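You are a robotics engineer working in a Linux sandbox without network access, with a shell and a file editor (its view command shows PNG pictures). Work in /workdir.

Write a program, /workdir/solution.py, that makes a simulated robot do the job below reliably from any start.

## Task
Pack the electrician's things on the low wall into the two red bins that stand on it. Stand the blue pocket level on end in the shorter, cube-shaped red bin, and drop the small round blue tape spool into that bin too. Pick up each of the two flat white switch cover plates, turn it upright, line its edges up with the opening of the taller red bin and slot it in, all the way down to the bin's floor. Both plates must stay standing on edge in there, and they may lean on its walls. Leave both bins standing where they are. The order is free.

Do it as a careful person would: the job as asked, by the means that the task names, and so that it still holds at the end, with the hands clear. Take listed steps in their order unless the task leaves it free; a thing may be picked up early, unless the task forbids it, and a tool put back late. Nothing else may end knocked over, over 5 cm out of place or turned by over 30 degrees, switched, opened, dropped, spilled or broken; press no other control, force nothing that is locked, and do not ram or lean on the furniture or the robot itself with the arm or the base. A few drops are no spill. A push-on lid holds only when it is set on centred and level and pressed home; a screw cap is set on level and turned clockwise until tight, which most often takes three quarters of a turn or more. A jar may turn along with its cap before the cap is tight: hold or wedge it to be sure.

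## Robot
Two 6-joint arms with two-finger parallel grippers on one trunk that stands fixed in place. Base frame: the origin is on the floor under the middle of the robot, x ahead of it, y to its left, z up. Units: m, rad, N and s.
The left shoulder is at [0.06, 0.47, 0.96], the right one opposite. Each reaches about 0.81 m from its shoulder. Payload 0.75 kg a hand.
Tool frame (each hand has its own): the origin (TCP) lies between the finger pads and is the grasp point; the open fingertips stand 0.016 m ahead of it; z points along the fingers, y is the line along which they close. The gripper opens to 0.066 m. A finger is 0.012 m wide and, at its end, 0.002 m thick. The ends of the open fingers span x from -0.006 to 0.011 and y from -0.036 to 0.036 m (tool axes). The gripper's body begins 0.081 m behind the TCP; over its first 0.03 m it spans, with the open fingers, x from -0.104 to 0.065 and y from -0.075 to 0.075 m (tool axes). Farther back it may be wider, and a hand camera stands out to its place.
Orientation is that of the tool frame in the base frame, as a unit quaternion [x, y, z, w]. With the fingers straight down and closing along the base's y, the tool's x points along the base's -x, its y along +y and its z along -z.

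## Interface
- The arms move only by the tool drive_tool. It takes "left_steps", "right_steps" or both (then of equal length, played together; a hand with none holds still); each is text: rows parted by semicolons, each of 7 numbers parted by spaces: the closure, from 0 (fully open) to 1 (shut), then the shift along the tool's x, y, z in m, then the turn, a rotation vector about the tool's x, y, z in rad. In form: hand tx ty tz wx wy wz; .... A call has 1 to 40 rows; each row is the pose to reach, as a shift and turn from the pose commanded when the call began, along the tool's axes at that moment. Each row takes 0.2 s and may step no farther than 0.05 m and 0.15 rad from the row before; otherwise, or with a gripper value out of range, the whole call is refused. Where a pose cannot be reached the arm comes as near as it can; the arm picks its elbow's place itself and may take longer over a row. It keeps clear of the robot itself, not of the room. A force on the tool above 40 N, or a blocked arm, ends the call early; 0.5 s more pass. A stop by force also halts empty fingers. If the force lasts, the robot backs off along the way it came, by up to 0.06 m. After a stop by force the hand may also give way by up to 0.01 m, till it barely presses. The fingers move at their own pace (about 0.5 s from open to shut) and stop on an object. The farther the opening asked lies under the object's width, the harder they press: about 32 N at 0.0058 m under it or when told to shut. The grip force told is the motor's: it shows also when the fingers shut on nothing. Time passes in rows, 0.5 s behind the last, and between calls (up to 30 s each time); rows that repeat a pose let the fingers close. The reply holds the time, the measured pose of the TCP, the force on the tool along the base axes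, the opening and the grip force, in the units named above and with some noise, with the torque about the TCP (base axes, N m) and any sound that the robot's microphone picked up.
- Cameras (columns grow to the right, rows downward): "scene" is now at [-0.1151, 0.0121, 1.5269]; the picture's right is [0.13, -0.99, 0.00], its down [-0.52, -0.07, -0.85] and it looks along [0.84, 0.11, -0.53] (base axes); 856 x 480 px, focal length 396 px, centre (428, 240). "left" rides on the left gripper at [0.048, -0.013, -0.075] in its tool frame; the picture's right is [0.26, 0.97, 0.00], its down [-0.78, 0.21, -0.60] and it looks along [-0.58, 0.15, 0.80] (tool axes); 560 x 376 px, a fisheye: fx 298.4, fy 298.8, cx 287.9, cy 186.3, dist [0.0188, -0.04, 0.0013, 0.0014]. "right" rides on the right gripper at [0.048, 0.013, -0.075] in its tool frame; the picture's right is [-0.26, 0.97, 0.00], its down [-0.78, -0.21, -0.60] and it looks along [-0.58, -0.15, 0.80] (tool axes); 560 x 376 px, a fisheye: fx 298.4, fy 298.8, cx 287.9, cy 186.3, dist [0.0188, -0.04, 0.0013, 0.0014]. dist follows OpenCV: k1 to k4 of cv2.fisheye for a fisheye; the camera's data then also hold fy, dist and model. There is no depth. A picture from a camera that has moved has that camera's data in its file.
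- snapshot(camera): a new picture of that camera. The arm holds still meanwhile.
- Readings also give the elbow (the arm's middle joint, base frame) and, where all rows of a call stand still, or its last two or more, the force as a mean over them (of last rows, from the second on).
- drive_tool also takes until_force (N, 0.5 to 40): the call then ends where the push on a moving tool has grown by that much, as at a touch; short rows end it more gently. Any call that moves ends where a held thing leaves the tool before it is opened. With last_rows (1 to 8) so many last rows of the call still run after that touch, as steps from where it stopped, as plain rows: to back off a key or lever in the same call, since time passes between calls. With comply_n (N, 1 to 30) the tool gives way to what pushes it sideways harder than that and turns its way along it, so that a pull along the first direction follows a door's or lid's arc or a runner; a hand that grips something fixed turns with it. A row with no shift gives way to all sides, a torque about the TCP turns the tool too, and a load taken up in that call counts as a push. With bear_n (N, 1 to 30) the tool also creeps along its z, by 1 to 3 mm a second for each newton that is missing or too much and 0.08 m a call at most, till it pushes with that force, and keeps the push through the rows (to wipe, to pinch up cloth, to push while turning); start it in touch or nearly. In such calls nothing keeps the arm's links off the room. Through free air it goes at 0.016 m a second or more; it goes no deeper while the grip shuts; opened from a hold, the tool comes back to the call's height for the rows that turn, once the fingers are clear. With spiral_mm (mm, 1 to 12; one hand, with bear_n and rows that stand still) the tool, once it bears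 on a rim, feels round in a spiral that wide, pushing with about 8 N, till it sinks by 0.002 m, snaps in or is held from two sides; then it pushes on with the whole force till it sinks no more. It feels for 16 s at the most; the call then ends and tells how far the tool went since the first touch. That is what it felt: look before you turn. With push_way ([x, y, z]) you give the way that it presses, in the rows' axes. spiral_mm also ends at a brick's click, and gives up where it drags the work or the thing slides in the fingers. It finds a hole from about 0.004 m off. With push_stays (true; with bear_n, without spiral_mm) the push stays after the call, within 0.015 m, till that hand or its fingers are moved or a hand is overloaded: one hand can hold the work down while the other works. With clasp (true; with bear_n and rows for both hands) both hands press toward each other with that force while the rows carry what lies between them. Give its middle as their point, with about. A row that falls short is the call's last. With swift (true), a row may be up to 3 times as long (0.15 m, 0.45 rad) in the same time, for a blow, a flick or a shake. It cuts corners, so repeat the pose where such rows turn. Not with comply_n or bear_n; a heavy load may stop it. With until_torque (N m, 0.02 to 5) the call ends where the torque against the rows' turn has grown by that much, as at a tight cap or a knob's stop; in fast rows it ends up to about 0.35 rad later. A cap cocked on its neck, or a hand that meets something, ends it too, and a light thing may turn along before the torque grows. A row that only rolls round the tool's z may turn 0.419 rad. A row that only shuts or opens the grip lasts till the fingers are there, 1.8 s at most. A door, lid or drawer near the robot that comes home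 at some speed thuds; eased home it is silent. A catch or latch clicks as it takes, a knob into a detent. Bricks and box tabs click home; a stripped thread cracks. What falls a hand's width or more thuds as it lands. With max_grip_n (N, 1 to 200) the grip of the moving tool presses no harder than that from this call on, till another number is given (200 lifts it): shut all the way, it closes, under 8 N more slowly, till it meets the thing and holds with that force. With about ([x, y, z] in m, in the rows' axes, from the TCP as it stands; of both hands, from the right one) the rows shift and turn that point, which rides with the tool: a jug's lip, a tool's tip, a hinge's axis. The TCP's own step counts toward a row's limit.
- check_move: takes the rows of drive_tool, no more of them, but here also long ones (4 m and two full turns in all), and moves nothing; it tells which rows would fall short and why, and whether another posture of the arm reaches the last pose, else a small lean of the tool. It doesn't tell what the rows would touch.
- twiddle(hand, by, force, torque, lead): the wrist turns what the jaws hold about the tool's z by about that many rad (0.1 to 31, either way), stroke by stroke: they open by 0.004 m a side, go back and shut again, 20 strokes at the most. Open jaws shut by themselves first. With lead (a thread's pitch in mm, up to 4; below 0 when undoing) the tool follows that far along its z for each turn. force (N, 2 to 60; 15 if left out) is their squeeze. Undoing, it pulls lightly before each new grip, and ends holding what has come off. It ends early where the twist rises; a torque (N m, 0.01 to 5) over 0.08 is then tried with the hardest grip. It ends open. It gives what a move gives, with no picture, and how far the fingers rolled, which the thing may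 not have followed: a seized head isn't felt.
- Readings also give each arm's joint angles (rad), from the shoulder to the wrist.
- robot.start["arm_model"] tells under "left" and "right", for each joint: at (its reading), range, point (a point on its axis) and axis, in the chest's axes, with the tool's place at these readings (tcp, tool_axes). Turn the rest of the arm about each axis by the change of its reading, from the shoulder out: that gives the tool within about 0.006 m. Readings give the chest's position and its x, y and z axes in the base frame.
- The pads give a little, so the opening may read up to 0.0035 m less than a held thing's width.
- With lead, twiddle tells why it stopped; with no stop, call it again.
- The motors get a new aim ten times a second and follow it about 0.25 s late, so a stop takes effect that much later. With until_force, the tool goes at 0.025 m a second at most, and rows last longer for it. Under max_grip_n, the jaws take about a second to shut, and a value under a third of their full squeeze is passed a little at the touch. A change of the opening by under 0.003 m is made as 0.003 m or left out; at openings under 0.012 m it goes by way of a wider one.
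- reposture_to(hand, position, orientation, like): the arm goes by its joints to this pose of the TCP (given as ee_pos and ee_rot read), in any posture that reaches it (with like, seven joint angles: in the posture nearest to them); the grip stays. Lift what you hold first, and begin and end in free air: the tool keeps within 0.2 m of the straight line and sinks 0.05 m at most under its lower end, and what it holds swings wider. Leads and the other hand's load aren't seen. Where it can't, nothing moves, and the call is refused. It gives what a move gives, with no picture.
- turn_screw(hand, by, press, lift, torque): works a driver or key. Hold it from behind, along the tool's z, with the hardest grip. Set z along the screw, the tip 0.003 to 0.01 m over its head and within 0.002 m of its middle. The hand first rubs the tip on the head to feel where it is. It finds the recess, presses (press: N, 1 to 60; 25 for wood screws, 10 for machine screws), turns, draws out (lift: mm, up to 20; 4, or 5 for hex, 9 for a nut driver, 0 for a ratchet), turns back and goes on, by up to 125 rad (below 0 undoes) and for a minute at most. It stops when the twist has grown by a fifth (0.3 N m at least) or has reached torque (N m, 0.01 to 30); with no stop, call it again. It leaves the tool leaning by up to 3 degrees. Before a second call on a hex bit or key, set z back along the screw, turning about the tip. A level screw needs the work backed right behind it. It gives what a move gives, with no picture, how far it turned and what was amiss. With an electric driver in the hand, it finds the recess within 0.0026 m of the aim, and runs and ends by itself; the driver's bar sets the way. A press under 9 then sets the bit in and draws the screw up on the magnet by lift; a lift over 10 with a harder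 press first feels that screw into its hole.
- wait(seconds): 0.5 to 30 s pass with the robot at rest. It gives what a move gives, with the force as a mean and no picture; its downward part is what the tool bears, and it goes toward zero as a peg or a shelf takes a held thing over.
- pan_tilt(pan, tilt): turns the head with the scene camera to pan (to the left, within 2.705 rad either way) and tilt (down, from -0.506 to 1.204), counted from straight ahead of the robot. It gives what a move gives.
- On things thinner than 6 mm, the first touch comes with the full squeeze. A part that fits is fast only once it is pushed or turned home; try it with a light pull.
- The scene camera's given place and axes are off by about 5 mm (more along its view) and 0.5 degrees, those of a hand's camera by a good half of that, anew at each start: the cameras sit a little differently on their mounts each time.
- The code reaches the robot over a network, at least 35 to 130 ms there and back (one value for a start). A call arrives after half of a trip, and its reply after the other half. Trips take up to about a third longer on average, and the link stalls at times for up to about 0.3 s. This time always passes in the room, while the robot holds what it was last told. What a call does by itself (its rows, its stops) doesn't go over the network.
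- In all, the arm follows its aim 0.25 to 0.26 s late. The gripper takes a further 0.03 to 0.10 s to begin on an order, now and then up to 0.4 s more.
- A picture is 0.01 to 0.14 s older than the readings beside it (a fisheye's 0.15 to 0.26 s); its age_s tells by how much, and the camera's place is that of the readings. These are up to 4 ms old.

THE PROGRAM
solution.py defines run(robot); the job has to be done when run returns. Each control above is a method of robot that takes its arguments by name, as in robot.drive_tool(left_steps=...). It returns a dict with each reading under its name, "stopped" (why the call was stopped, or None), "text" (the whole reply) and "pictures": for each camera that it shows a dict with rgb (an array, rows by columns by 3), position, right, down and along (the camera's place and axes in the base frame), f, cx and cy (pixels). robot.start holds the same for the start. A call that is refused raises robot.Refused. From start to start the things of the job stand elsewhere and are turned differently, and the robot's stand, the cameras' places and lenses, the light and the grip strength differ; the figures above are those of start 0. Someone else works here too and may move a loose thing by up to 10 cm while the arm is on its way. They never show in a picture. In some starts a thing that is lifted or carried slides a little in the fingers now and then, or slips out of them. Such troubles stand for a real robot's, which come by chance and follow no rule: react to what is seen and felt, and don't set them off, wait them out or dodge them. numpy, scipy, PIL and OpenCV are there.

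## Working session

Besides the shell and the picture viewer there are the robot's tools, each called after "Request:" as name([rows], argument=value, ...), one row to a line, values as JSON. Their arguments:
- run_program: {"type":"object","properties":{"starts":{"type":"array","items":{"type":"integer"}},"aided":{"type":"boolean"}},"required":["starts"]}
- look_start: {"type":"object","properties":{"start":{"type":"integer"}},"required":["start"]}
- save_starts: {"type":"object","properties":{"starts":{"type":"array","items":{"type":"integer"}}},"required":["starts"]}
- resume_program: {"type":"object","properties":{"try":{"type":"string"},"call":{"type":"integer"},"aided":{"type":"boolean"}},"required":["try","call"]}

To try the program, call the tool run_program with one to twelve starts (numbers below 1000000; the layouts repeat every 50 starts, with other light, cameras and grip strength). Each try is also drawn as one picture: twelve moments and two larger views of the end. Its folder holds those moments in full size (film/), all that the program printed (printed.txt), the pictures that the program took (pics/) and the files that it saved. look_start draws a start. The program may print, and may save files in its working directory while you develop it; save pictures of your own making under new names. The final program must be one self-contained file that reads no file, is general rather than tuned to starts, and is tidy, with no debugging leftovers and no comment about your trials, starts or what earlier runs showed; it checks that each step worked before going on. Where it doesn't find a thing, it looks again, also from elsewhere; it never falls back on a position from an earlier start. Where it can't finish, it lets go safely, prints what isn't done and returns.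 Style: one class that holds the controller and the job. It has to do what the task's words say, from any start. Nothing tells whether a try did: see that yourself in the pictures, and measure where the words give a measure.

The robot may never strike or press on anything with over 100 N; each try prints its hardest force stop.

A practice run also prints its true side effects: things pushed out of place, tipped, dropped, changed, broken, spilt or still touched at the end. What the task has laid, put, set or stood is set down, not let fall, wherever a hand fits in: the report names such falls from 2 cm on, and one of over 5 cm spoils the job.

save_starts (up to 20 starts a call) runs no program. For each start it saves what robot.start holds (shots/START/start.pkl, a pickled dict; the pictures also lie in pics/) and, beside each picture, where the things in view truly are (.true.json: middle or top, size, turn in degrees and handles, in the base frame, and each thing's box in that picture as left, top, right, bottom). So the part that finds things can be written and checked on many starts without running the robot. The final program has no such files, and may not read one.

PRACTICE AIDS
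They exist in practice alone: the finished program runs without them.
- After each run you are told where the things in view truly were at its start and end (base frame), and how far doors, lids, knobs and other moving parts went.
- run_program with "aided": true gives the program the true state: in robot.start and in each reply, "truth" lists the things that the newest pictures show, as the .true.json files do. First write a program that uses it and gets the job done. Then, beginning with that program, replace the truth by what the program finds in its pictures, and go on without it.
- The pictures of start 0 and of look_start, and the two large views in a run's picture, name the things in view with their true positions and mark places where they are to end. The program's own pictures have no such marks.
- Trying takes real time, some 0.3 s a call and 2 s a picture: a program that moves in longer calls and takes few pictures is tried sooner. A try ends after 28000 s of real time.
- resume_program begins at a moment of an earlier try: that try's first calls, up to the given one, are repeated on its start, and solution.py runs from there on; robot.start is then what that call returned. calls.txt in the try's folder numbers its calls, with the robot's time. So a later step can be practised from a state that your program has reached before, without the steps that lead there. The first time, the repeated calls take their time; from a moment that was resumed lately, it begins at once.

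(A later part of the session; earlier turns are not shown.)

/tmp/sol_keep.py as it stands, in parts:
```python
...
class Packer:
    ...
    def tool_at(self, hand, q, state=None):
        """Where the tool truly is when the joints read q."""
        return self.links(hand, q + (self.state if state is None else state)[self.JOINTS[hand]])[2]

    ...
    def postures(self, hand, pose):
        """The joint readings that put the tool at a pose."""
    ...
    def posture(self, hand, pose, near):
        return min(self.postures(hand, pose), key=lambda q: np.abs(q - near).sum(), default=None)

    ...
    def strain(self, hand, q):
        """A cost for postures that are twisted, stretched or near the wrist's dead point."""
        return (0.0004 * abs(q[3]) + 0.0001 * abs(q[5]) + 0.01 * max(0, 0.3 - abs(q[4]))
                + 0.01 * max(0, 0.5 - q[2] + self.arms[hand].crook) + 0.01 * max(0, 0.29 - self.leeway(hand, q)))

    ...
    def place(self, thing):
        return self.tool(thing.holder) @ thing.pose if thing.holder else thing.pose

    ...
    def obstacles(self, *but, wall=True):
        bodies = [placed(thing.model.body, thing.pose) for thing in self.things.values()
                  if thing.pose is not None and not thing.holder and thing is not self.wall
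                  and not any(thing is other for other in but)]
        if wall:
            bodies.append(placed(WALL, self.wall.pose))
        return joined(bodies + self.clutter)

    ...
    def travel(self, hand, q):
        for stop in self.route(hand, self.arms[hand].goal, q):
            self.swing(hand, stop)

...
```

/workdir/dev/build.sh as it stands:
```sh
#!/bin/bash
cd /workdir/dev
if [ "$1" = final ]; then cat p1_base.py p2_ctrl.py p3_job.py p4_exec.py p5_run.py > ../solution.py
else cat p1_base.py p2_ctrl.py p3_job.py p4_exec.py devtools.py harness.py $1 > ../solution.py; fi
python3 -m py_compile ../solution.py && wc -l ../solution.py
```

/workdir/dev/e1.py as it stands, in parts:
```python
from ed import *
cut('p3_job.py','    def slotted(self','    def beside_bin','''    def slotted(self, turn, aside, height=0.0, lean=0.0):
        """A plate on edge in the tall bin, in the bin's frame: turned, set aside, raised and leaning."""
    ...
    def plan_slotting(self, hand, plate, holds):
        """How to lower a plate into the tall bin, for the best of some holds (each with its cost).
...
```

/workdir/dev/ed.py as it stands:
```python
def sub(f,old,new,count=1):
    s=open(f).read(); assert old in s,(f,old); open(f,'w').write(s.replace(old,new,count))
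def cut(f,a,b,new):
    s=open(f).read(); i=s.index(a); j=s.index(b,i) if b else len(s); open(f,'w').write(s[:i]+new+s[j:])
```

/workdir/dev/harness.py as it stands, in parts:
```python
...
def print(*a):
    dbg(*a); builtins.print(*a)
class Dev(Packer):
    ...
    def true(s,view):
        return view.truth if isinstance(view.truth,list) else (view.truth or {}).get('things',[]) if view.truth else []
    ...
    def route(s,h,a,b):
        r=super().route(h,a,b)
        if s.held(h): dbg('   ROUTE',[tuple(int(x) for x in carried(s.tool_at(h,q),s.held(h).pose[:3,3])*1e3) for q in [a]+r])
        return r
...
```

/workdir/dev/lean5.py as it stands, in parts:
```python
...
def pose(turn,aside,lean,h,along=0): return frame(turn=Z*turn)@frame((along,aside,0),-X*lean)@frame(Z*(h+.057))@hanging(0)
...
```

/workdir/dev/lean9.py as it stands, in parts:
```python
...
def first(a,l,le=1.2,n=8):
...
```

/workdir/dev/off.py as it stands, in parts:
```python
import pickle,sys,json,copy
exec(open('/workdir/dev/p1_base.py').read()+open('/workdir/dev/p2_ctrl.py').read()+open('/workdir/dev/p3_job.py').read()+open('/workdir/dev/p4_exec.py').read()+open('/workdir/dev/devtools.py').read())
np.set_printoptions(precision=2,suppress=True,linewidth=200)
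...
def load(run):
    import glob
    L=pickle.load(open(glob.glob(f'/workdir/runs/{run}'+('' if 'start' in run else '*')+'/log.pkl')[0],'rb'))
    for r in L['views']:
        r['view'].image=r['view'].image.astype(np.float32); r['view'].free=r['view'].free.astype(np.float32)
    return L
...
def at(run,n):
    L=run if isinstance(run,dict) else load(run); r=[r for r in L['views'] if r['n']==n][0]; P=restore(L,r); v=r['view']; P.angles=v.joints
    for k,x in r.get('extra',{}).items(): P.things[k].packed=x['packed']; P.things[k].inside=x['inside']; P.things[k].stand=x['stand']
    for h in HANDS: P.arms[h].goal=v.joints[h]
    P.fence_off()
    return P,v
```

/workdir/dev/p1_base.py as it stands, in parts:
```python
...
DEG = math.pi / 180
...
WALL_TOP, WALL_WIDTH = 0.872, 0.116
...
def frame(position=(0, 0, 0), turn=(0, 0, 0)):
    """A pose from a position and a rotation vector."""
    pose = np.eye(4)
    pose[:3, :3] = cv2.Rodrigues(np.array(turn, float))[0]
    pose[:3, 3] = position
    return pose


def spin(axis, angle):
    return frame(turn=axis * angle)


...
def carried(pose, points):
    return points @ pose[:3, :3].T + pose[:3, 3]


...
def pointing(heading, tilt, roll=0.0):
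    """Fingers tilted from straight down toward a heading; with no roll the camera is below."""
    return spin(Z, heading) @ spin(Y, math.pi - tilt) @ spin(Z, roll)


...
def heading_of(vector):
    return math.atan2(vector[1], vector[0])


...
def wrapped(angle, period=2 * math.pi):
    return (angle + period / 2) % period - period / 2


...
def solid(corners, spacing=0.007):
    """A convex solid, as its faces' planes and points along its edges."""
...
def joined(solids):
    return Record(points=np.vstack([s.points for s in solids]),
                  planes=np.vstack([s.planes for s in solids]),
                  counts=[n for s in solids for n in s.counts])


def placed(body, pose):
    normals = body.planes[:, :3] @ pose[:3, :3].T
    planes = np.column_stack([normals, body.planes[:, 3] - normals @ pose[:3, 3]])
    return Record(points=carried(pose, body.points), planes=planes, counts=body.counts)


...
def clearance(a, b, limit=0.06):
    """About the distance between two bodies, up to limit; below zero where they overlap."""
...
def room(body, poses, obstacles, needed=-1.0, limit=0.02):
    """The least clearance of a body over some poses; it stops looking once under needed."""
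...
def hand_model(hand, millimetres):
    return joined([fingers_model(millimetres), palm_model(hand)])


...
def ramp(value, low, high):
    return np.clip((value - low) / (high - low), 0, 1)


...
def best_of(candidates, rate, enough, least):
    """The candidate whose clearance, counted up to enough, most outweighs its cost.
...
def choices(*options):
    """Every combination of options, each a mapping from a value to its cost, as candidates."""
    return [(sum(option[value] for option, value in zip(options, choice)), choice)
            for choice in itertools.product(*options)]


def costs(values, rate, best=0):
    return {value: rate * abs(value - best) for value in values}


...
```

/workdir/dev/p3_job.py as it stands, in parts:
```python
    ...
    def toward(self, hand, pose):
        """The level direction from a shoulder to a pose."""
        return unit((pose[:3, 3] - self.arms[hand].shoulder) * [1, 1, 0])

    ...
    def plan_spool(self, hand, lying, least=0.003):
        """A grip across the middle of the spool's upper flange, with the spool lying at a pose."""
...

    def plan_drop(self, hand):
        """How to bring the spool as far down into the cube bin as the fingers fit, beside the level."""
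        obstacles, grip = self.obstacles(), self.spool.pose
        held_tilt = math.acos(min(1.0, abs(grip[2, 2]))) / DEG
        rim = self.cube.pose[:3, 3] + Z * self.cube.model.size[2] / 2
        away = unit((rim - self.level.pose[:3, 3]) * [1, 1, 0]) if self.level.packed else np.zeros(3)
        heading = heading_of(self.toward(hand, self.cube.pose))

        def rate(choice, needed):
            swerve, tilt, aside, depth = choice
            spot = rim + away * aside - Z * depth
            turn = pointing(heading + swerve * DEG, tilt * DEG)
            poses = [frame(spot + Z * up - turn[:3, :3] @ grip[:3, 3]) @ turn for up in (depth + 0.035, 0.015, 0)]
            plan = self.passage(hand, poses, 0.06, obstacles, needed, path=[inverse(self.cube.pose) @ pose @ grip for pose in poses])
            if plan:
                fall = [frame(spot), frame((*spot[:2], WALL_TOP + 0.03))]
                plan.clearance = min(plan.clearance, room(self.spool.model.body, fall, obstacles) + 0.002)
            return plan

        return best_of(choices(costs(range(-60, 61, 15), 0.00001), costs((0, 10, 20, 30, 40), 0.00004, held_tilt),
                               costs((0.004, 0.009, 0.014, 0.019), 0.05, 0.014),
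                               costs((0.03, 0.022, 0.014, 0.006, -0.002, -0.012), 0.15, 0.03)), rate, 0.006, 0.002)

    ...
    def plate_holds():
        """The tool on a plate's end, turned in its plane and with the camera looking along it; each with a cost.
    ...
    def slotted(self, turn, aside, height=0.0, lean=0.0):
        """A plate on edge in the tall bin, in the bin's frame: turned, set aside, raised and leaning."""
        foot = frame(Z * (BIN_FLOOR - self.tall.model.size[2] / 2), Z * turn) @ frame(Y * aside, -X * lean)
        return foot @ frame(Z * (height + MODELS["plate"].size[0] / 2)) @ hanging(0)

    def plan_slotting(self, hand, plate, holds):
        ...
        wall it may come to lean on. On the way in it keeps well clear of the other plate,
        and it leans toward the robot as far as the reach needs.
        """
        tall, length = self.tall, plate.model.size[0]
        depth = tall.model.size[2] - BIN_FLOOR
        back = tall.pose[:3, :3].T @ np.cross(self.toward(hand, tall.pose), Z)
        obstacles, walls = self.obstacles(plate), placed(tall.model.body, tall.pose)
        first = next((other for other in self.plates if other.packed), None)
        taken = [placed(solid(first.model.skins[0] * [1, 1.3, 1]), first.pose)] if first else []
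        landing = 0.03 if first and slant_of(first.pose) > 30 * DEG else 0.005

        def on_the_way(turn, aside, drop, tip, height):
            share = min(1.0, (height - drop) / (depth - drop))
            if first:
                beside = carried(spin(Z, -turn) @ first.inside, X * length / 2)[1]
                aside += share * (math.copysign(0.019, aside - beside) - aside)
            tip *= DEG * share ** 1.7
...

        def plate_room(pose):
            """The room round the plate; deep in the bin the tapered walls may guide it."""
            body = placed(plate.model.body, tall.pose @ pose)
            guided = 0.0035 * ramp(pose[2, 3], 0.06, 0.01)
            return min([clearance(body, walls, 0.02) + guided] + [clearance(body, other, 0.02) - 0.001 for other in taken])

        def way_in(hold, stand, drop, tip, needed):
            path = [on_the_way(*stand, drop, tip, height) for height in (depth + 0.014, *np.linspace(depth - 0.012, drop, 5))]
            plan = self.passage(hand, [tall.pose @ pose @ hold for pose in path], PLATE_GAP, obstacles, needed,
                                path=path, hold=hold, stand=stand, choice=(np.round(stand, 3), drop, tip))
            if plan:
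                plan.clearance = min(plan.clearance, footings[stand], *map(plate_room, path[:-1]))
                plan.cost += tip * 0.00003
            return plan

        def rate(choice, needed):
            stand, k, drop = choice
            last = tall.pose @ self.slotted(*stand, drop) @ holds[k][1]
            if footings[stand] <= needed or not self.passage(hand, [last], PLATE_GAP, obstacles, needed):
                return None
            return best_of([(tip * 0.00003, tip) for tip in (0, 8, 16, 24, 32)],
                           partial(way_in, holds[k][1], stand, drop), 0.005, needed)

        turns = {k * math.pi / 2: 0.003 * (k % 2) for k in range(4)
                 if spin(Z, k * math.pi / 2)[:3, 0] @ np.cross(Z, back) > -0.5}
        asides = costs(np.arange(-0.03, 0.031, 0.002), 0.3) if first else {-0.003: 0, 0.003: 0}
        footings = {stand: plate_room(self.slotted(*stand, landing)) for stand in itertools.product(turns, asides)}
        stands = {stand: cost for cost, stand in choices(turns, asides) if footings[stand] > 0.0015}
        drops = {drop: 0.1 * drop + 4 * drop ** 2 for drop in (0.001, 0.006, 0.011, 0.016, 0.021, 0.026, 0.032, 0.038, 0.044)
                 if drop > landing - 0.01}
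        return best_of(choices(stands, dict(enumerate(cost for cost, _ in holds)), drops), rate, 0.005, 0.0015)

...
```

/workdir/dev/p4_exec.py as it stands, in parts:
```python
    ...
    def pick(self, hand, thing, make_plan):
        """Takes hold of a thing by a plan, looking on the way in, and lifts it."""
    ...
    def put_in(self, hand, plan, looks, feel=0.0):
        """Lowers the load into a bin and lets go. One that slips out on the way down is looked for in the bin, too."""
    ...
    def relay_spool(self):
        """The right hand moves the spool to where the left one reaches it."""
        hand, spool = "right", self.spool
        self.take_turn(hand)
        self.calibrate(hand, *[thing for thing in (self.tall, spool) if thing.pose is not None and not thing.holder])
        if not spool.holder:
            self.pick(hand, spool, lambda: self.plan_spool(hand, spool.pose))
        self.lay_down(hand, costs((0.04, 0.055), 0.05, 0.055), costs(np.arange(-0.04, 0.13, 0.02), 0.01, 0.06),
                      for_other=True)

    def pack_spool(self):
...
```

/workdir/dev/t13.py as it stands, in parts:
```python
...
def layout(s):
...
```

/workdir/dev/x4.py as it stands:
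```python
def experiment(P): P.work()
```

```bash
cd /workdir/dev; cat > t48.py <<'EOF'
exec(open('t13.py').read().split("if __name__")[0])
P=layout(28); holds=P.plate_holds()
P.spool.pose=P.level.pose=None
for x,y in eval(sys.argv[1]):
  for rel in eval(sys.argv[2]):
    P.tall.pose=frame((x,y,WALL_TOP+.0675)); P.tall.pose=P.tall.pose@spin(Z,heading_of(P.toward('right',P.tall.pose))+rel*DEG)
    s='D %.2f r%3d'%(np.linalg.norm((P.tall.pose[:3,3]-P.arms['right'].shoulder)[:2]),rel)
    for pl in P.plates: pl.pose=None; pl.packed=False
    for pl in P.plates:
        t0=time.time(); p=P.plan_slotting('right',pl,holds); t1=time.time()
        if not p: s+=' | NONE %.1fs'%(t1-t0); break
        s+=' | %.1fs t%3.0f f%3.0f h%2.0f/%3.0f drop %2.0f tip %2d cl %.1f'%(t1-t0,wrapped(p.stand[0],math.pi)/DEG,p.stand[1]*1e3,heading_of(p.hold[:3,2])/DEG,carried(p.hold,FINGERTIP)[1]*1e3,p.choice[1]*1e3,p.choice[2],p.clearance*1e3)
        pl.inside=P.slotted(*p.stand); pl.pose=P.tall.pose@pl.inside; pl.packed=True
    print(s,flush=True)
EOF
python3 t48.py "[(.57,-.15),(.58,-.07)]" "range(-75,91,30)" > /tmp/a.txt 2>&1 & python3 t48.py "[(.58,-.007),(.59,.03)]" "range(-75,91,30)" > /tmp/b.txt 2>&1; wait; cat /tmp/a.txt /tmp/b.txt
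```

```text
D 0.60 r-75 | 0.4s t-90 f -3 h30/ 16 drop  1 tip  8 cl 2.6 | 1.4s t-90 f  6 h30/ 16 drop 21 tip  8 cl 2.5
D 0.60 r-45 | 0.1s t  0 f -3 h30/ 16 drop  1 tip 16 cl 7.1 | 0.7s t  0 f  8 h45/ 24 drop 26 tip  8 cl 4.5
D 0.60 r-15 | 0.2s t  0 f  3 h30/ 16 drop  1 tip  8 cl 7.2 | 0.9s t  0 f -8 h45/ 24 drop 26 tip  8 cl 4.5
D 0.60 r 15 | 0.2s t  0 f -3 h30/ 16 drop  1 tip  8 cl 7.2 | 0.8s t  0 f  8 h45/ 24 drop 26 tip  8 cl 4.5
D 0.60 r 45 | 0.1s t  0 f  3 h30/ 16 drop  1 tip 16 cl 7.1 | 0.7s t  0 f -8 h45/ 24 drop 26 tip  8 cl 4.5
D 0.60 r 75 | 0.4s t-90 f  3 h30/ 16 drop  1 tip  8 cl 2.6 | 1.3s t-90 f -6 h30/ 16 drop 21 tip  8 cl 2.5
D 0.66 r-75 | 0.2s t-90 f  3 h45/ 24 drop 11 tip  8 cl 2.2 | 0.4s t-90 f -6 h45/ 24 drop 21 tip  8 cl 1.8
D 0.66 r-45 | 0.1s t  0 f -3 h45/ 24 drop 11 tip 24 cl 4.5 | 0.7s t  0 f-14 h45/ 24 drop 26 tip 16 cl 4.5
D 0.66 r-15 | 0.1s t  0 f -3 h45/ 24 drop 11 tip  8 cl 4.5 | 0.3s t  0 f  8 h45/ 24 drop 26 tip  8 cl 4.5
D 0.66 r 15 | 0.1s t  0 f  3 h45/ 24 drop 11 tip  8 cl 4.5 | 0.3s t  0 f -8 h45/ 24 drop 26 tip  8 cl 4.5
D 0.66 r 45 | 0.1s t  0 f  3 h45/ 24 drop 11 tip 24 cl 4.5 | 0.7s t  0 f 14 h45/ 24 drop 26 tip 16 cl 4.5
D 0.66 r 75 | 0.2s t-90 f -3 h45/ 24 drop 11 tip  8 cl 2.2 | 0.5s t-90 f  6 h45/ 24 drop 21 tip  8 cl 1.8
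D 0.70 r-75 | 0.3s t-90 f  3 h60/ 24 drop 32 tip  8 cl 3.2 | 0.8s t-90 f -8 h60/ 24 drop 32 tip  8 cl 3.2
D 0.70 r-45 | 0.1s t  0 f -3 h55/-18 drop 32 tip 24 cl 4.3 | 0.6s t  0 f-14 h55/-18 drop 32 tip 16 cl 4.3
D 0.70 r-15 | 0.1s t  0 f -3 h45/ 24 drop 11 tip 24 cl 4.5 | 0.7s t  0 f  6 h55/  0 drop 26 tip  8 cl 2.0
D 0.70 r 15 | 0.1s t  0 f  3 h45/ 24 drop 11 tip 24 cl 4.5 | 0.6s t  0 f -6 h55/  0 drop 26 tip  8 cl 2.0
D 0.70 r 45 | 0.1s t  0 f  3 h55/-18 drop 32 tip 24 cl 4.3 | 0.6s t  0 f 14 h55/-18 drop 32 tip 16 cl 4.3
D 0.70 r 75 | 0.3s t-90 f -3 h60/ 24 drop 32 tip  8 cl 3.2 | 0.7s t-90 f  8 h60/ 24 drop 32 tip  8 cl 3.2
D 0.73 r-75 | 0.2s t-90 f  3 h55/  0 drop 32 tip  8 cl 3.2 | 1.0s t-90 f -6 h55/  0 drop 32 tip 16 cl 2.4
D 0.73 r-45 | NONE 0.0s
D 0.73 r-15 | 0.2s t  0 f -3 h60/ 24 drop 32 tip 16 cl 5.9 | 0.5s t  0 f  6 h55/  0 drop 26 tip 16 cl 2.0
D 0.73 r 15 | 0.2s t  0 f  3 h60/ 24 drop 32 tip 16 cl 5.9 | 0.5s t  0 f -6 h55/  0 drop 26 tip 16 cl 2.0
D 0.73 r 45 | NONE 0.0s
D 0.73 r 75 | 0.2s t-90 f -3 h55/  0 drop 32 tip  8 cl 3.2 | 0.9s t-90 f  6 h55/  0 drop 32 tip 16 cl 2.4
```

```bash
cd /workdir/dev; sed "s#/workdir/dev/p\([1-4]\)#/workdir/dev/bak/p\1#g" off.py > offbak.py; sed "s/off.py/offbak.py/" t13.py > t13b.py; sed "s/t13.py/t13b.py/" t42.py > t42b.py; python3 t42b.py "[(.59,.03),(.59,.07)]" "(-45,-30,0)" | cut -c1-190; python3 t48.py "[(.59,.015),(.59,.03),(.59,.05),(.59,.07)]" "(-60,-45,-30,0)"; python3 - <<'EOF'
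import glob,json,re
out=[]
for s in range(50):
    T=[k for f in glob.glob(f'/workdir/shots/{s}/pics/000_*.true.json') for k in json.load(open(f))['things'] if k['name']=='tall parts bin' and 'centre' in k] if s<30 else []
    if T: c=T[0]['centre']; out.append('%d:%.2f'%(s,((c[0]-.06)**2+(c[1]+.47)**2)**.5))
print(*out)
EOF
```

```text
D 0.729 rel -45 | 0.5s turn   0 foot   4 lean -10 hold 55/-18 drop 38 tip  8 cl 1.9 bend 0.43 | 1.1s turn   0 foot  -4 lean -12 hold 55/-18 drop 38 tip  8 cl 2.0 bend 0.46
D 0.729 rel -30 | 0.7s turn   0 foot   2 lean  -8 hold 55/-18 drop 38 tip  8 cl 5.1 bend 0.66 | 1.7s turn   0 foot  -2 lean  -6 hold 55/  0 drop 30 tip  8 cl 2.1 bend 0.42
D 0.729 rel   0 | 2.2s turn   0 foot   2 lean  -8 hold 55/-18 drop 38 tip  8 cl 5.1 bend 0.71 | 3.4s turn   0 foot   6 lean   6 hold 55/  0 drop 38 tip  8 cl 4.9 bend 0.54
D 0.757 rel -45 | NONE 0.3s
D 0.757 rel -30 | 0.6s turn   0 foot   2 lean -10 hold 55/-18 drop 38 tip  8 cl 2.7 bend 0.40 | 1.1s turn   0 foot  -4 lean -12 hold 55/-18 drop 38 tip  8 cl 2.0 bend 0.44
D 0.757 rel   0 | 1.3s turn   0 foot   2 lean   8 hold 55/-18 drop 38 tip 16 cl 5.1 bend 0.46 | 2.2s turn   0 foot  10 lean  -6 hold 55/-18 drop 38 tip 16 cl 4.4 bend 0.45
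D 0.72 r-60 | 0.2s t-90 f  3 h55/-18 drop 32 tip  8 cl 2.8 | 0.7s t-90 f -6 h55/-18 drop 32 tip 16 cl 2.5
D 0.72 r-45 | 0.1s t  0 f -3 h70/-18 drop 38 tip 16 cl 3.2 | 0.3s t  0 f-14 h70/-18 drop 38 tip  8 cl 3.2
D 0.72 r-30 | 0.2s t  0 f -3 h55/  0 drop 32 tip 16 cl 7.0 | 0.6s t  0 f  8 h55/-18 drop 32 tip 16 cl 4.3
D 0.72 r  0 | NONE 0.0s
D 0.73 r-60 | 0.1s t-90 f  3 h55/-18 drop 32 tip 16 cl 2.6 | 0.7s t-90 f 12 h55/-18 drop 32 tip  8 cl 2.5
D 0.73 r-45 | NONE 0.0s
D 0.73 r-30 | 0.1s t  0 f -3 h55/-18 drop 32 tip 16 cl 4.3 | 0.5s t  0 f-14 h55/-18 drop 32 tip  8 cl 4.3
D 0.73 r  0 | NONE 0.0s
D 0.74 r-60 | 0.1s t-90 f -3 h70/-18 drop 38 tip  8 cl 3.2 | 0.5s t-90 f  8 h70/-18 drop 38 tip  8 cl 3.2
D 0.74 r-45 | NONE 0.0s
D 0.74 r-30 | 0.1s t  0 f  3 h70/-18 drop 38 tip  8 cl 3.2 | 0.5s t  0 f-12 h55/-18 drop 32 tip 24 cl 4.3
D 0.74 r  0 | NONE 0.0s
D 0.76 r-60 | 0.1s t-90 f  3 h70/-18 drop 38 tip  8 cl 3.2 | 0.5s t-90 f 14 h70/-18 drop 38 tip  8 cl 3.2
D 0.76 r-45 | NONE 0.0s
D 0.76 r-30 | 0.1s t  0 f -3 h70/-18 drop 38 tip  8 cl 3.2 | 0.5s t  0 f-14 h70/-18 drop 38 tip  8 cl 3.2
D 0.76 r  0 | NONE 0.0s
0:0.61 1:0.59 2:0.58 3:0.62 4:0.56 5:0.62 7:0.58 8:0.64 9:0.61 10:0.61 11:0.66 12:0.65 13:0.60 14:0.66 15:0.63 16:0.61 17:0.60 18:0.62 19:0.58 20:0.62 21:0.58 22:0.61 23:0.56 24:0.58 25:0.58 26:0.64 27:0.70 28:0.72 29:0.68
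```

```bash
cd /workdir/dev; cat > /tmp/d.py <<'EOF'
exec(open('t13.py').read().split("if __name__")[0])
P=layout(28); holds=P.plate_holds()
P.spool.pose=P.level.pose=None
for pl in P.plates: pl.pose=None
P.tall.pose=frame((.59,.03,WALL_TOP+.0675)); P.tall.pose=P.tall.pose@spin(Z,heading_of(P.toward('right',P.tall.pose)))
print(P.arms['right'].low,P.arms['right'].high)
for k in range(3,8):
  for sk in (0,4,8):
    T=P.tall.pose@P.slotted(sk*DEG,.003,.035)@holds[k][1]
    print(k,sk,P.postures('right',T),room(hand_model('right',13),[T],P.obstacles()))
EOF
python3 /tmp/d.py
```

```text
[-3.03 -1.8   0.05 -3.03 -1.81 -3.03] [3.03 1.2  3.09 3.03 2.18 3.03]
3 0 [] 0.014264212369918094
3 4 [] 0.015282309682334794
3 8 [] 0.01642811524773008
4 0 [] 0.007753109910050127
4 4 [array([0.74, 0.85, 0.71, 0.14, 0.54, 2.98]), array([ 0.74,  0.85,  0.71, -3.  , -0.54, -0.17])] 0.008050326799712293
4 8 [array([0.72, 0.86, 0.7 , 0.29, 0.56, 2.81]), array([ 0.72,  0.86,  0.7 , -2.86, -0.56, -0.33])] 0.008050326799712293
5 0 [] 0.009429286223692435
5 4 [array([0.74, 0.76, 0.81, 0.12, 0.61, 2.99]), array([ 0.74,  0.76,  0.81, -3.02, -0.61, -0.15])] 0.009429286223692435
5 8 [array([0.72, 0.77, 0.8 , 0.25, 0.63, 2.84]), array([ 0.72,  0.77,  0.8 , -2.89, -0.63, -0.31])] 0.009429286223692435
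6 0 [] 0.006278994338456856
6 4 [array([0.74, 0.67, 0.98, 0.14, 0.54, 2.97]), array([ 0.74,  0.67,  0.98, -3.  , -0.54, -0.18])] 0.005757186978978979
6 8 [array([0.71, 0.68, 0.96, 0.29, 0.57, 2.79]), array([ 0.71,  0.68,  0.96, -2.86, -0.57, -0.35])] 0.005757186978978979
7 0 [array([ 0.76,  0.61,  1.26, -0.11,  0.05, -3.03]), array([ 0.76,  0.61,  1.26,  3.03, -0.05,  0.11])] 0.0002046673779398933
7 4 [array([0.73, 0.61, 1.26, 1.03, 0.1 , 2.08]), array([ 0.73,  0.61,  1.26, -2.11, -0.1 , -1.06])] 0.00019714163847406319
7 8 [array([0.7 , 0.62, 1.25, 1.24, 0.19, 1.84]), array([ 0.7 ,  0.62,  1.25, -1.9 , -0.19, -1.3 ])] 0.00019090193033166614
```

```bash
cd /workdir/dev; cat > e2.py <<'EOF'
from ed import *
sub('p3_job.py','''        def plate_room(pose):
            """The room round the plate; deep in the bin the tapered walls may guide it."""
            body = placed(plate.model.body, tall.pose @ pose)
            guided = 0.0035 * ramp(pose[2, 3], 0.06, 0.01)
            return min([clearance(body, walls, 0.02) + guided] + [clearance(body, other, 0.02) - 0.001 for other in taken])
''','''        def plate_room(pose):
            """The room to the walls, which may guide the plate deep in the bin, and to the other plate."""
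            body = placed(plate.model.body, tall.pose @ pose)
            return (clearance(body, walls, 0.02) + 0.0035 * ramp(pose[2, 3], 0.06, 0.01),
                    clearance(body, taken, 0.02) if first else 0.02)
''')
sub('p3_job.py','''taken = [placed(solid(first.model.skins[0] * [1, 1.3, 1]), first.pose)] if first else []''',
 '''taken = first and placed(solid(first.model.skins[0] * [1, 1.3, 1]), first.pose)''')
sub('p3_job.py','''plan.clearance = min(plan.clearance, footings[stand], *map(plate_room, path[:-1]))''',
 '''plan.clearance = min(plan.clearance, *footings[stand], np.min([plate_room(pose) for pose in path[:-1]]))''')
sub('p3_job.py','if footings[stand] <= needed or not','if min(footings[stand]) <= needed or not')
cut('p3_job.py','        turns = {k * math.pi / 2','        drops = {drop','''        turns = {(quarters * 90 + skew) * DEG: 0.003 * (quarters % 2) + 0.00003 * skew ** 2
                 for quarters, skew in itertools.product(range(4), (0, -4, 4, -7, 7))
                 if spin(Z, quarters * math.pi / 2)[:3, 0] @ np.cross(Z, back) > -0.5}
        asides = costs(np.arange(-0.028, 0.029, 0.002), 0.3) if first else {-0.003: 0, 0.003: 0}
        footings = {stand: plate_room(self.slotted(*stand, landing)) for stand in itertools.product(turns, asides)}
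        stands = {stand: cost + max(0, 0.0065 - footings[stand][1]) for cost, stand in choices(turns, asides)
                  if min(footings[stand]) > 0.0015}
''')
sub('t48.py',"t%3.0f","t%4.0f")
EOF
python3 e2.py; python3 t48.py "[(.57,-.15),(.58,-.07)]" "(-85,-60,-45,-8,-3,0,30)" > /tmp/a.txt 2>&1 & python3 t48.py "[(.58,.015),(.59,.04),(.59,.07)]" "(-85,-52,-45,-38,-3,0)" > /tmp/b.txt 2>&1; wait; cat /tmp/a.txt /tmp/b.txt
```

```text
D 0.60 r-85 | 1.2s t -86 f  3 h30/ 16 drop  1 tip  8 cl 2.7 | 2.9s t -90 f-12 h45/ 24 drop 21 tip  0 cl 3.8
D 0.60 r-60 | 0.4s t   4 f -3 h30/ 16 drop  1 tip 16 cl 4.8 | 1.1s t   4 f 10 h45/ 24 drop 26 tip 16 cl 5.7
D 0.60 r-45 | 0.2s t   0 f -3 h30/ 16 drop  1 tip 16 cl 7.1 | 1.4s t   0 f 10 h45/ 24 drop 26 tip  8 cl 5.7
D 0.60 r -8 | 0.6s t  -4 f -3 h30/ 16 drop  1 tip  8 cl 7.3 | 1.5s t  -4 f 10 h45/ 24 drop 26 tip  8 cl 5.7
D 0.60 r -3 | 0.6s t  -4 f  3 h30/ 16 drop  1 tip  8 cl 4.8 | 2.4s t  -7 f-12 h45/ 24 drop 21 tip 16 cl 4.1
D 0.60 r  0 | 0.7s t  -7 f -3 h30/ 16 drop  1 tip 16 cl 6.7 | 2.0s t  -7 f 10 h45/ 24 drop 26 tip  8 cl 5.5
D 0.60 r 30 | 0.2s t   0 f  3 h30/ 16 drop  1 tip  8 cl 7.2 | 1.3s t   0 f-14 h30/ 16 drop 21 tip 16 cl 5.5
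D 0.66 r-85 | 0.7s t -86 f -3 h45/ 24 drop 11 tip  8 cl 2.0 | 1.5s t -86 f 12 h45/ 24 drop 21 tip  8 cl 3.6
D 0.66 r-60 | 0.8s t  86 f  3 h45/ 24 drop 11 tip  8 cl 2.0 | 1.5s t  86 f-12 h45/ 24 drop 21 tip 16 cl 2.8
D 0.66 r-45 | 0.3s t   0 f -3 h45/ 24 drop 11 tip 24 cl 4.5 | 1.5s t   0 f 10 h55/  0 drop 32 tip 16 cl 7.0
D 0.66 r -8 | 0.5s t   0 f  3 h45/ 24 drop 11 tip  8 cl 4.5 | 1.6s t  -4 f-12 h45/ 24 drop 21 tip  8 cl 3.7
D 0.66 r -3 | 0.5s t  -4 f  3 h45/ 24 drop 16 tip  8 cl 4.9 | 1.9s t  -4 f-10 h45/ 24 drop 26 tip 16 cl 5.7
D 0.66 r  0 | 0.5s t  -7 f -3 h45/ 24 drop 16 tip  8 cl 6.8 | 1.5s t  -7 f 10 h45/ 24 drop 26 tip  8 cl 5.5
D 0.66 r 30 | 0.2s t   0 f  3 h45/ 24 drop 11 tip 16 cl 4.5 | 1.0s t   0 f-10 h45/ 24 drop 26 tip 16 cl 5.7
D 0.71 r-85 | 0.6s t -86 f  3 h60/ 24 drop 32 tip  8 cl 3.2 | 2.0s t -86 f-10 h60/ 24 drop 32 tip  8 cl 2.1
D 0.71 r-52 | 0.8s t  86 f  3 h55/-18 drop 32 tip  8 cl 2.8 | 2.3s t  86 f-10 h55/-18 drop 32 tip 16 cl 2.7
D 0.71 r-45 | 0.3s t   7 f -3 h55/-18 drop 32 tip 16 cl 4.0 | 1.3s t   4 f-18 h55/-18 drop 32 tip 16 cl 4.1
D 0.71 r-38 | 0.5s t   7 f -3 h55/  0 drop 32 tip 16 cl 6.4 | 1.4s t   7 f 10 h55/  0 drop 32 tip 24 cl 6.3
D 0.71 r -3 | 0.4s t  -4 f  3 h60/ 24 drop 32 tip  8 cl 5.1 | 1.5s t  -4 f -8 h60/ 24 drop 32 tip 16 cl 5.1
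D 0.71 r  0 | 0.8s t  -7 f -3 h60/ 24 drop 32 tip  8 cl 5.1 | 1.7s t  -7 f 10 h55/  0 drop 32 tip  8 cl 5.8
D 0.74 r-85 | 1.0s t -86 f  3 h55/  0 drop 32 tip  8 cl 3.2 | 3.3s t -86 f-10 h55/-18 drop 32 tip  8 cl 2.1
D 0.74 r-52 | 0.3s t  86 f -3 h70/-18 drop 38 tip  8 cl 3.2 | 1.3s t -90 f 12 h70/-18 drop 38 tip  8 cl 3.2
D 0.74 r-45 | 0.2s t   7 f -3 h70/-18 drop 38 tip  8 cl 3.2 | 1.1s t   4 f-18 h70/-18 drop 38 tip  8 cl 3.2
D 0.74 r-38 | 0.3s t   4 f  3 h70/-18 drop 38 tip  8 cl 3.2 | 1.1s t   7 f-12 h55/-18 drop 32 tip 16 cl 4.2
D 0.74 r -3 | 0.6s t  -4 f  3 h55/  0 drop 32 tip 16 cl 6.4 | 2.1s t  -4 f-10 h55/  0 drop 32 tip  8 cl 6.4
D 0.74 r  0 | 1.0s t   7 f -3 h55/  0 drop 32 tip 16 cl 6.4 | 1.8s t   7 f 10 h60/ 24 drop 32 tip 16 cl 5.1
D 0.76 r-85 | 0.6s t -86 f  3 h55/-18 drop 32 tip 16 cl 2.5 | 2.5s t -90 f-12 h55/-18 drop 32 tip  8 cl 2.8
D 0.76 r-52 | 0.2s t  83 f  3 h70/-18 drop 38 tip  8 cl 3.0 | 1.3s t  86 f 18 h70/-18 drop 38 tip  8 cl 2.1
D 0.76 r-45 | NONE 0.1s
D 0.76 r-38 | 0.2s t   7 f -3 h70/-18 drop 38 tip  8 cl 3.2 | 1.0s t   7 f-16 h70/-18 drop 38 tip  8 cl 3.2
D 0.76 r -3 | 0.4s t  -4 f  3 h55/-18 drop 32 tip 16 cl 4.2 | 1.6s t  -4 f-10 h55/-18 drop 32 tip 16 cl 3.9
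D 0.76 r  0 | 0.5s t  -4 f  3 h55/-18 drop 32 tip 16 cl 4.2 | 2.2s t   4 f-14 h55/-18 drop 32 tip 16 cl 4.3
```

```bash
cd /workdir/dev; cat > e3.py <<'EOF'
from ed import *
sub('p3_job.py','''    def plan_drop(self, hand):''','''    def plan_carry(self, hand):
        """Where to bring the spool, low along the wall, before it rises to the cube bin's rim."""
        arm, grip, obstacles = self.arms[hand], self.spool.pose, self.obstacles()
        body = joined([hand_model(hand, 52), placed(self.spool.model.body, grip)])
        beside = self.place(self.spool)[1, 3] - self.cube.pose[1, 3]

        def rate(choice, _):
            away, swerve = choice
            spot = np.array([self.wall.pose[0, 3] + WALL_WIDTH / 2, self.cube.pose[1, 3] + math.copysign(away, beside),
                             WALL_TOP + 0.04])
            turn = pointing(heading_of(spot - arm.shoulder) + swerve * DEG, math.acos(min(1.0, abs(grip[2, 2]))))
            pose = frame(spot - turn[:3, :3] @ grip[:3, 3]) @ turn
            q = self.posture(hand, pose, arm.goal)
            return q is not None and Record(q=q, clearance=room(body, [pose], obstacles, limit=0.03), cost=self.strain(hand, q))

        aways = costs([away for away in (0.12, 0.14, 0.16, 0.19) if away < abs(beside) - 0.04], 0.1)
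        return best_of(choices(aways, costs(range(-45, 46, 15), 0.00003)), rate, 0.03, 0.012)

    def plan_drop(self, hand):''')
sub('p4_exec.py','''                self.pick(hand, spool, lambda: self.plan_spool(hand, spool.pose))
            self.put_in(hand, self.arrive''','''                self.pick(hand, spool, lambda: self.plan_spool(hand, spool.pose))
                if carry := self.plan_carry(hand):
                    self.travel(hand, carry.q)
            self.put_in(hand, self.arrive''')
EOF
python3 e3.py; cat > t49.py <<'EOF'
exec(open('off.py').read())
import glob,os,time
for d in sorted(glob.glob('/workdir/runs/02[78]_start*')):
    L=load(os.path.basename(d))
    rs=[r for r in L['views'] if r['things']['spool'][1]=='left']
    if not rs: continue
    P,v=at(L,rs[0]['n']); P.arms['left'].gap=0
    t=time.time(); p=P.plan_carry('left')
    if not p: print(os.path.basename(d),None); continue
    q0=P.arms['left'].goal
    r=P.route('left',q0,p.q); s=P.plan_drop('left'); r2=P.route('left',p.q,s.q)
    f=lambda r:[tuple(int(x) for x in carried(P.tool_at('left',x),P.spool.pose[:3,3])*1e3) for x in r]
    print(os.path.basename(d)[4:],'cl %.3f'%p.clearance,'zmax',max(x[2] for x in f(r)),'xmin',min(x[0] for x in f(r)),len(r),*f([p.q]+r2),'%.1fs'%(time.time()-t))
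EOF
python3 t49.py | sed 's/, /,/g'
```

```text
start101 cl 0.029 zmax 914 xmin 563 4 (572,271,912) (572,271,962) (489,415,1032) (549,415,1002) 1.5s
start102 cl 0.030 zmax 912 xmin 571 4 (571,265,911) (569,280,1041) (568,356,1075) (566,431,1074) (564,431,1001) 1.3s
start105 cl 0.029 zmax 912 xmin 572 4 (576,285,911) (575,299,1041) (573,365,1075) (572,431,1074) (570,431,1001) 1.2s
start106 cl 0.030 zmax 912 xmin 555 4 (569,297,912) (567,297,957) (566,334,975) (564,381,989) (563,427,1001) 1.1s
start107 cl 0.028 zmax 914 xmin 560 4 (576,301,912) (572,301,957) (569,343,975) (565,395,989) (562,446,1002) 1.3s
start109 cl 0.030 zmax 912 xmin 555 4 (573,291,912) (575,319,998) (578,347,1027) (580,375,1040) (583,403,1038) (585,431,1002) 1.1s
start110 cl 0.030 zmax 913 xmin 561 4 (576,282,912) (574,297,957) (573,373,975) (572,449,989) (570,449,1002) 1.3s
start111 cl 0.030 zmax 913 xmin 576 4 (576,297,912) (570,297,957) (564,335,975) (558,382,989) (551,429,1002) 1.3s
start112 cl 0.030 zmax 911 xmin 563 4 (563,272,911) (564,288,1007) (564,363,1035) (564,438,1040) (564,438,1002) 1.2s
start127 cl 0.030 zmax 913 xmin 574 4 (574,380,911) (569,380,956) (563,417,975) (558,463,989) (553,509,1001) 1.0s
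start113 cl 0.030 zmax 913 xmin 564 4 (571,258,912) (568,273,1041) (566,350,1075) (563,427,1074) (561,427,1002) 1.5s
start114 cl 0.029 zmax 914 xmin 569 4 (573,313,912) (571,313,956) (570,351,975) (568,398,989) (566,445,1002) 1.4s
start115 cl 0.030 zmax 914 xmin 565 4 (565,204,911) (572,220,1041) (579,299,1075) (586,379,1074) (594,379,1002) 1.8s
start116 cl 0.030 zmax 914 xmin 575 4 (575,237,911) (572,237,1028) (569,298,1066) (566,359,1079) (563,405,1069) (560,405,1001) 1.7s
start119 cl 0.030 zmax 911 xmin 538 4 (565,240,911) (559,240,1028) (553,302,1066) (547,363,1079) (541,409,1069) (535,409,1002) 1.5s
start121 cl 0.030 zmax 912 xmin 555 4 (576,268,912) (573,283,1041) (570,360,1075) (567,437,1074) (564,437,1001) 1.3s
start22 cl 0.030 zmax 913 xmin 574 4 (574,213,912) (571,213,956) (568,259,975) (565,316,989) (562,374,1001) 1.2s
start23 cl 0.030 zmax 916 xmin 559 4 (565,280,912) (506,379,1043) (559,426,1002) 2.2s
start27 cl 0.030 zmax 913 xmin 573 4 (573,376,911) (566,376,956) (559,414,975) (552,460,989) (545,507,1001) 1.6s
```

```bash
cd /workdir/dev; ./build.sh x4.py
```

```text
2078 ../solution.py
```

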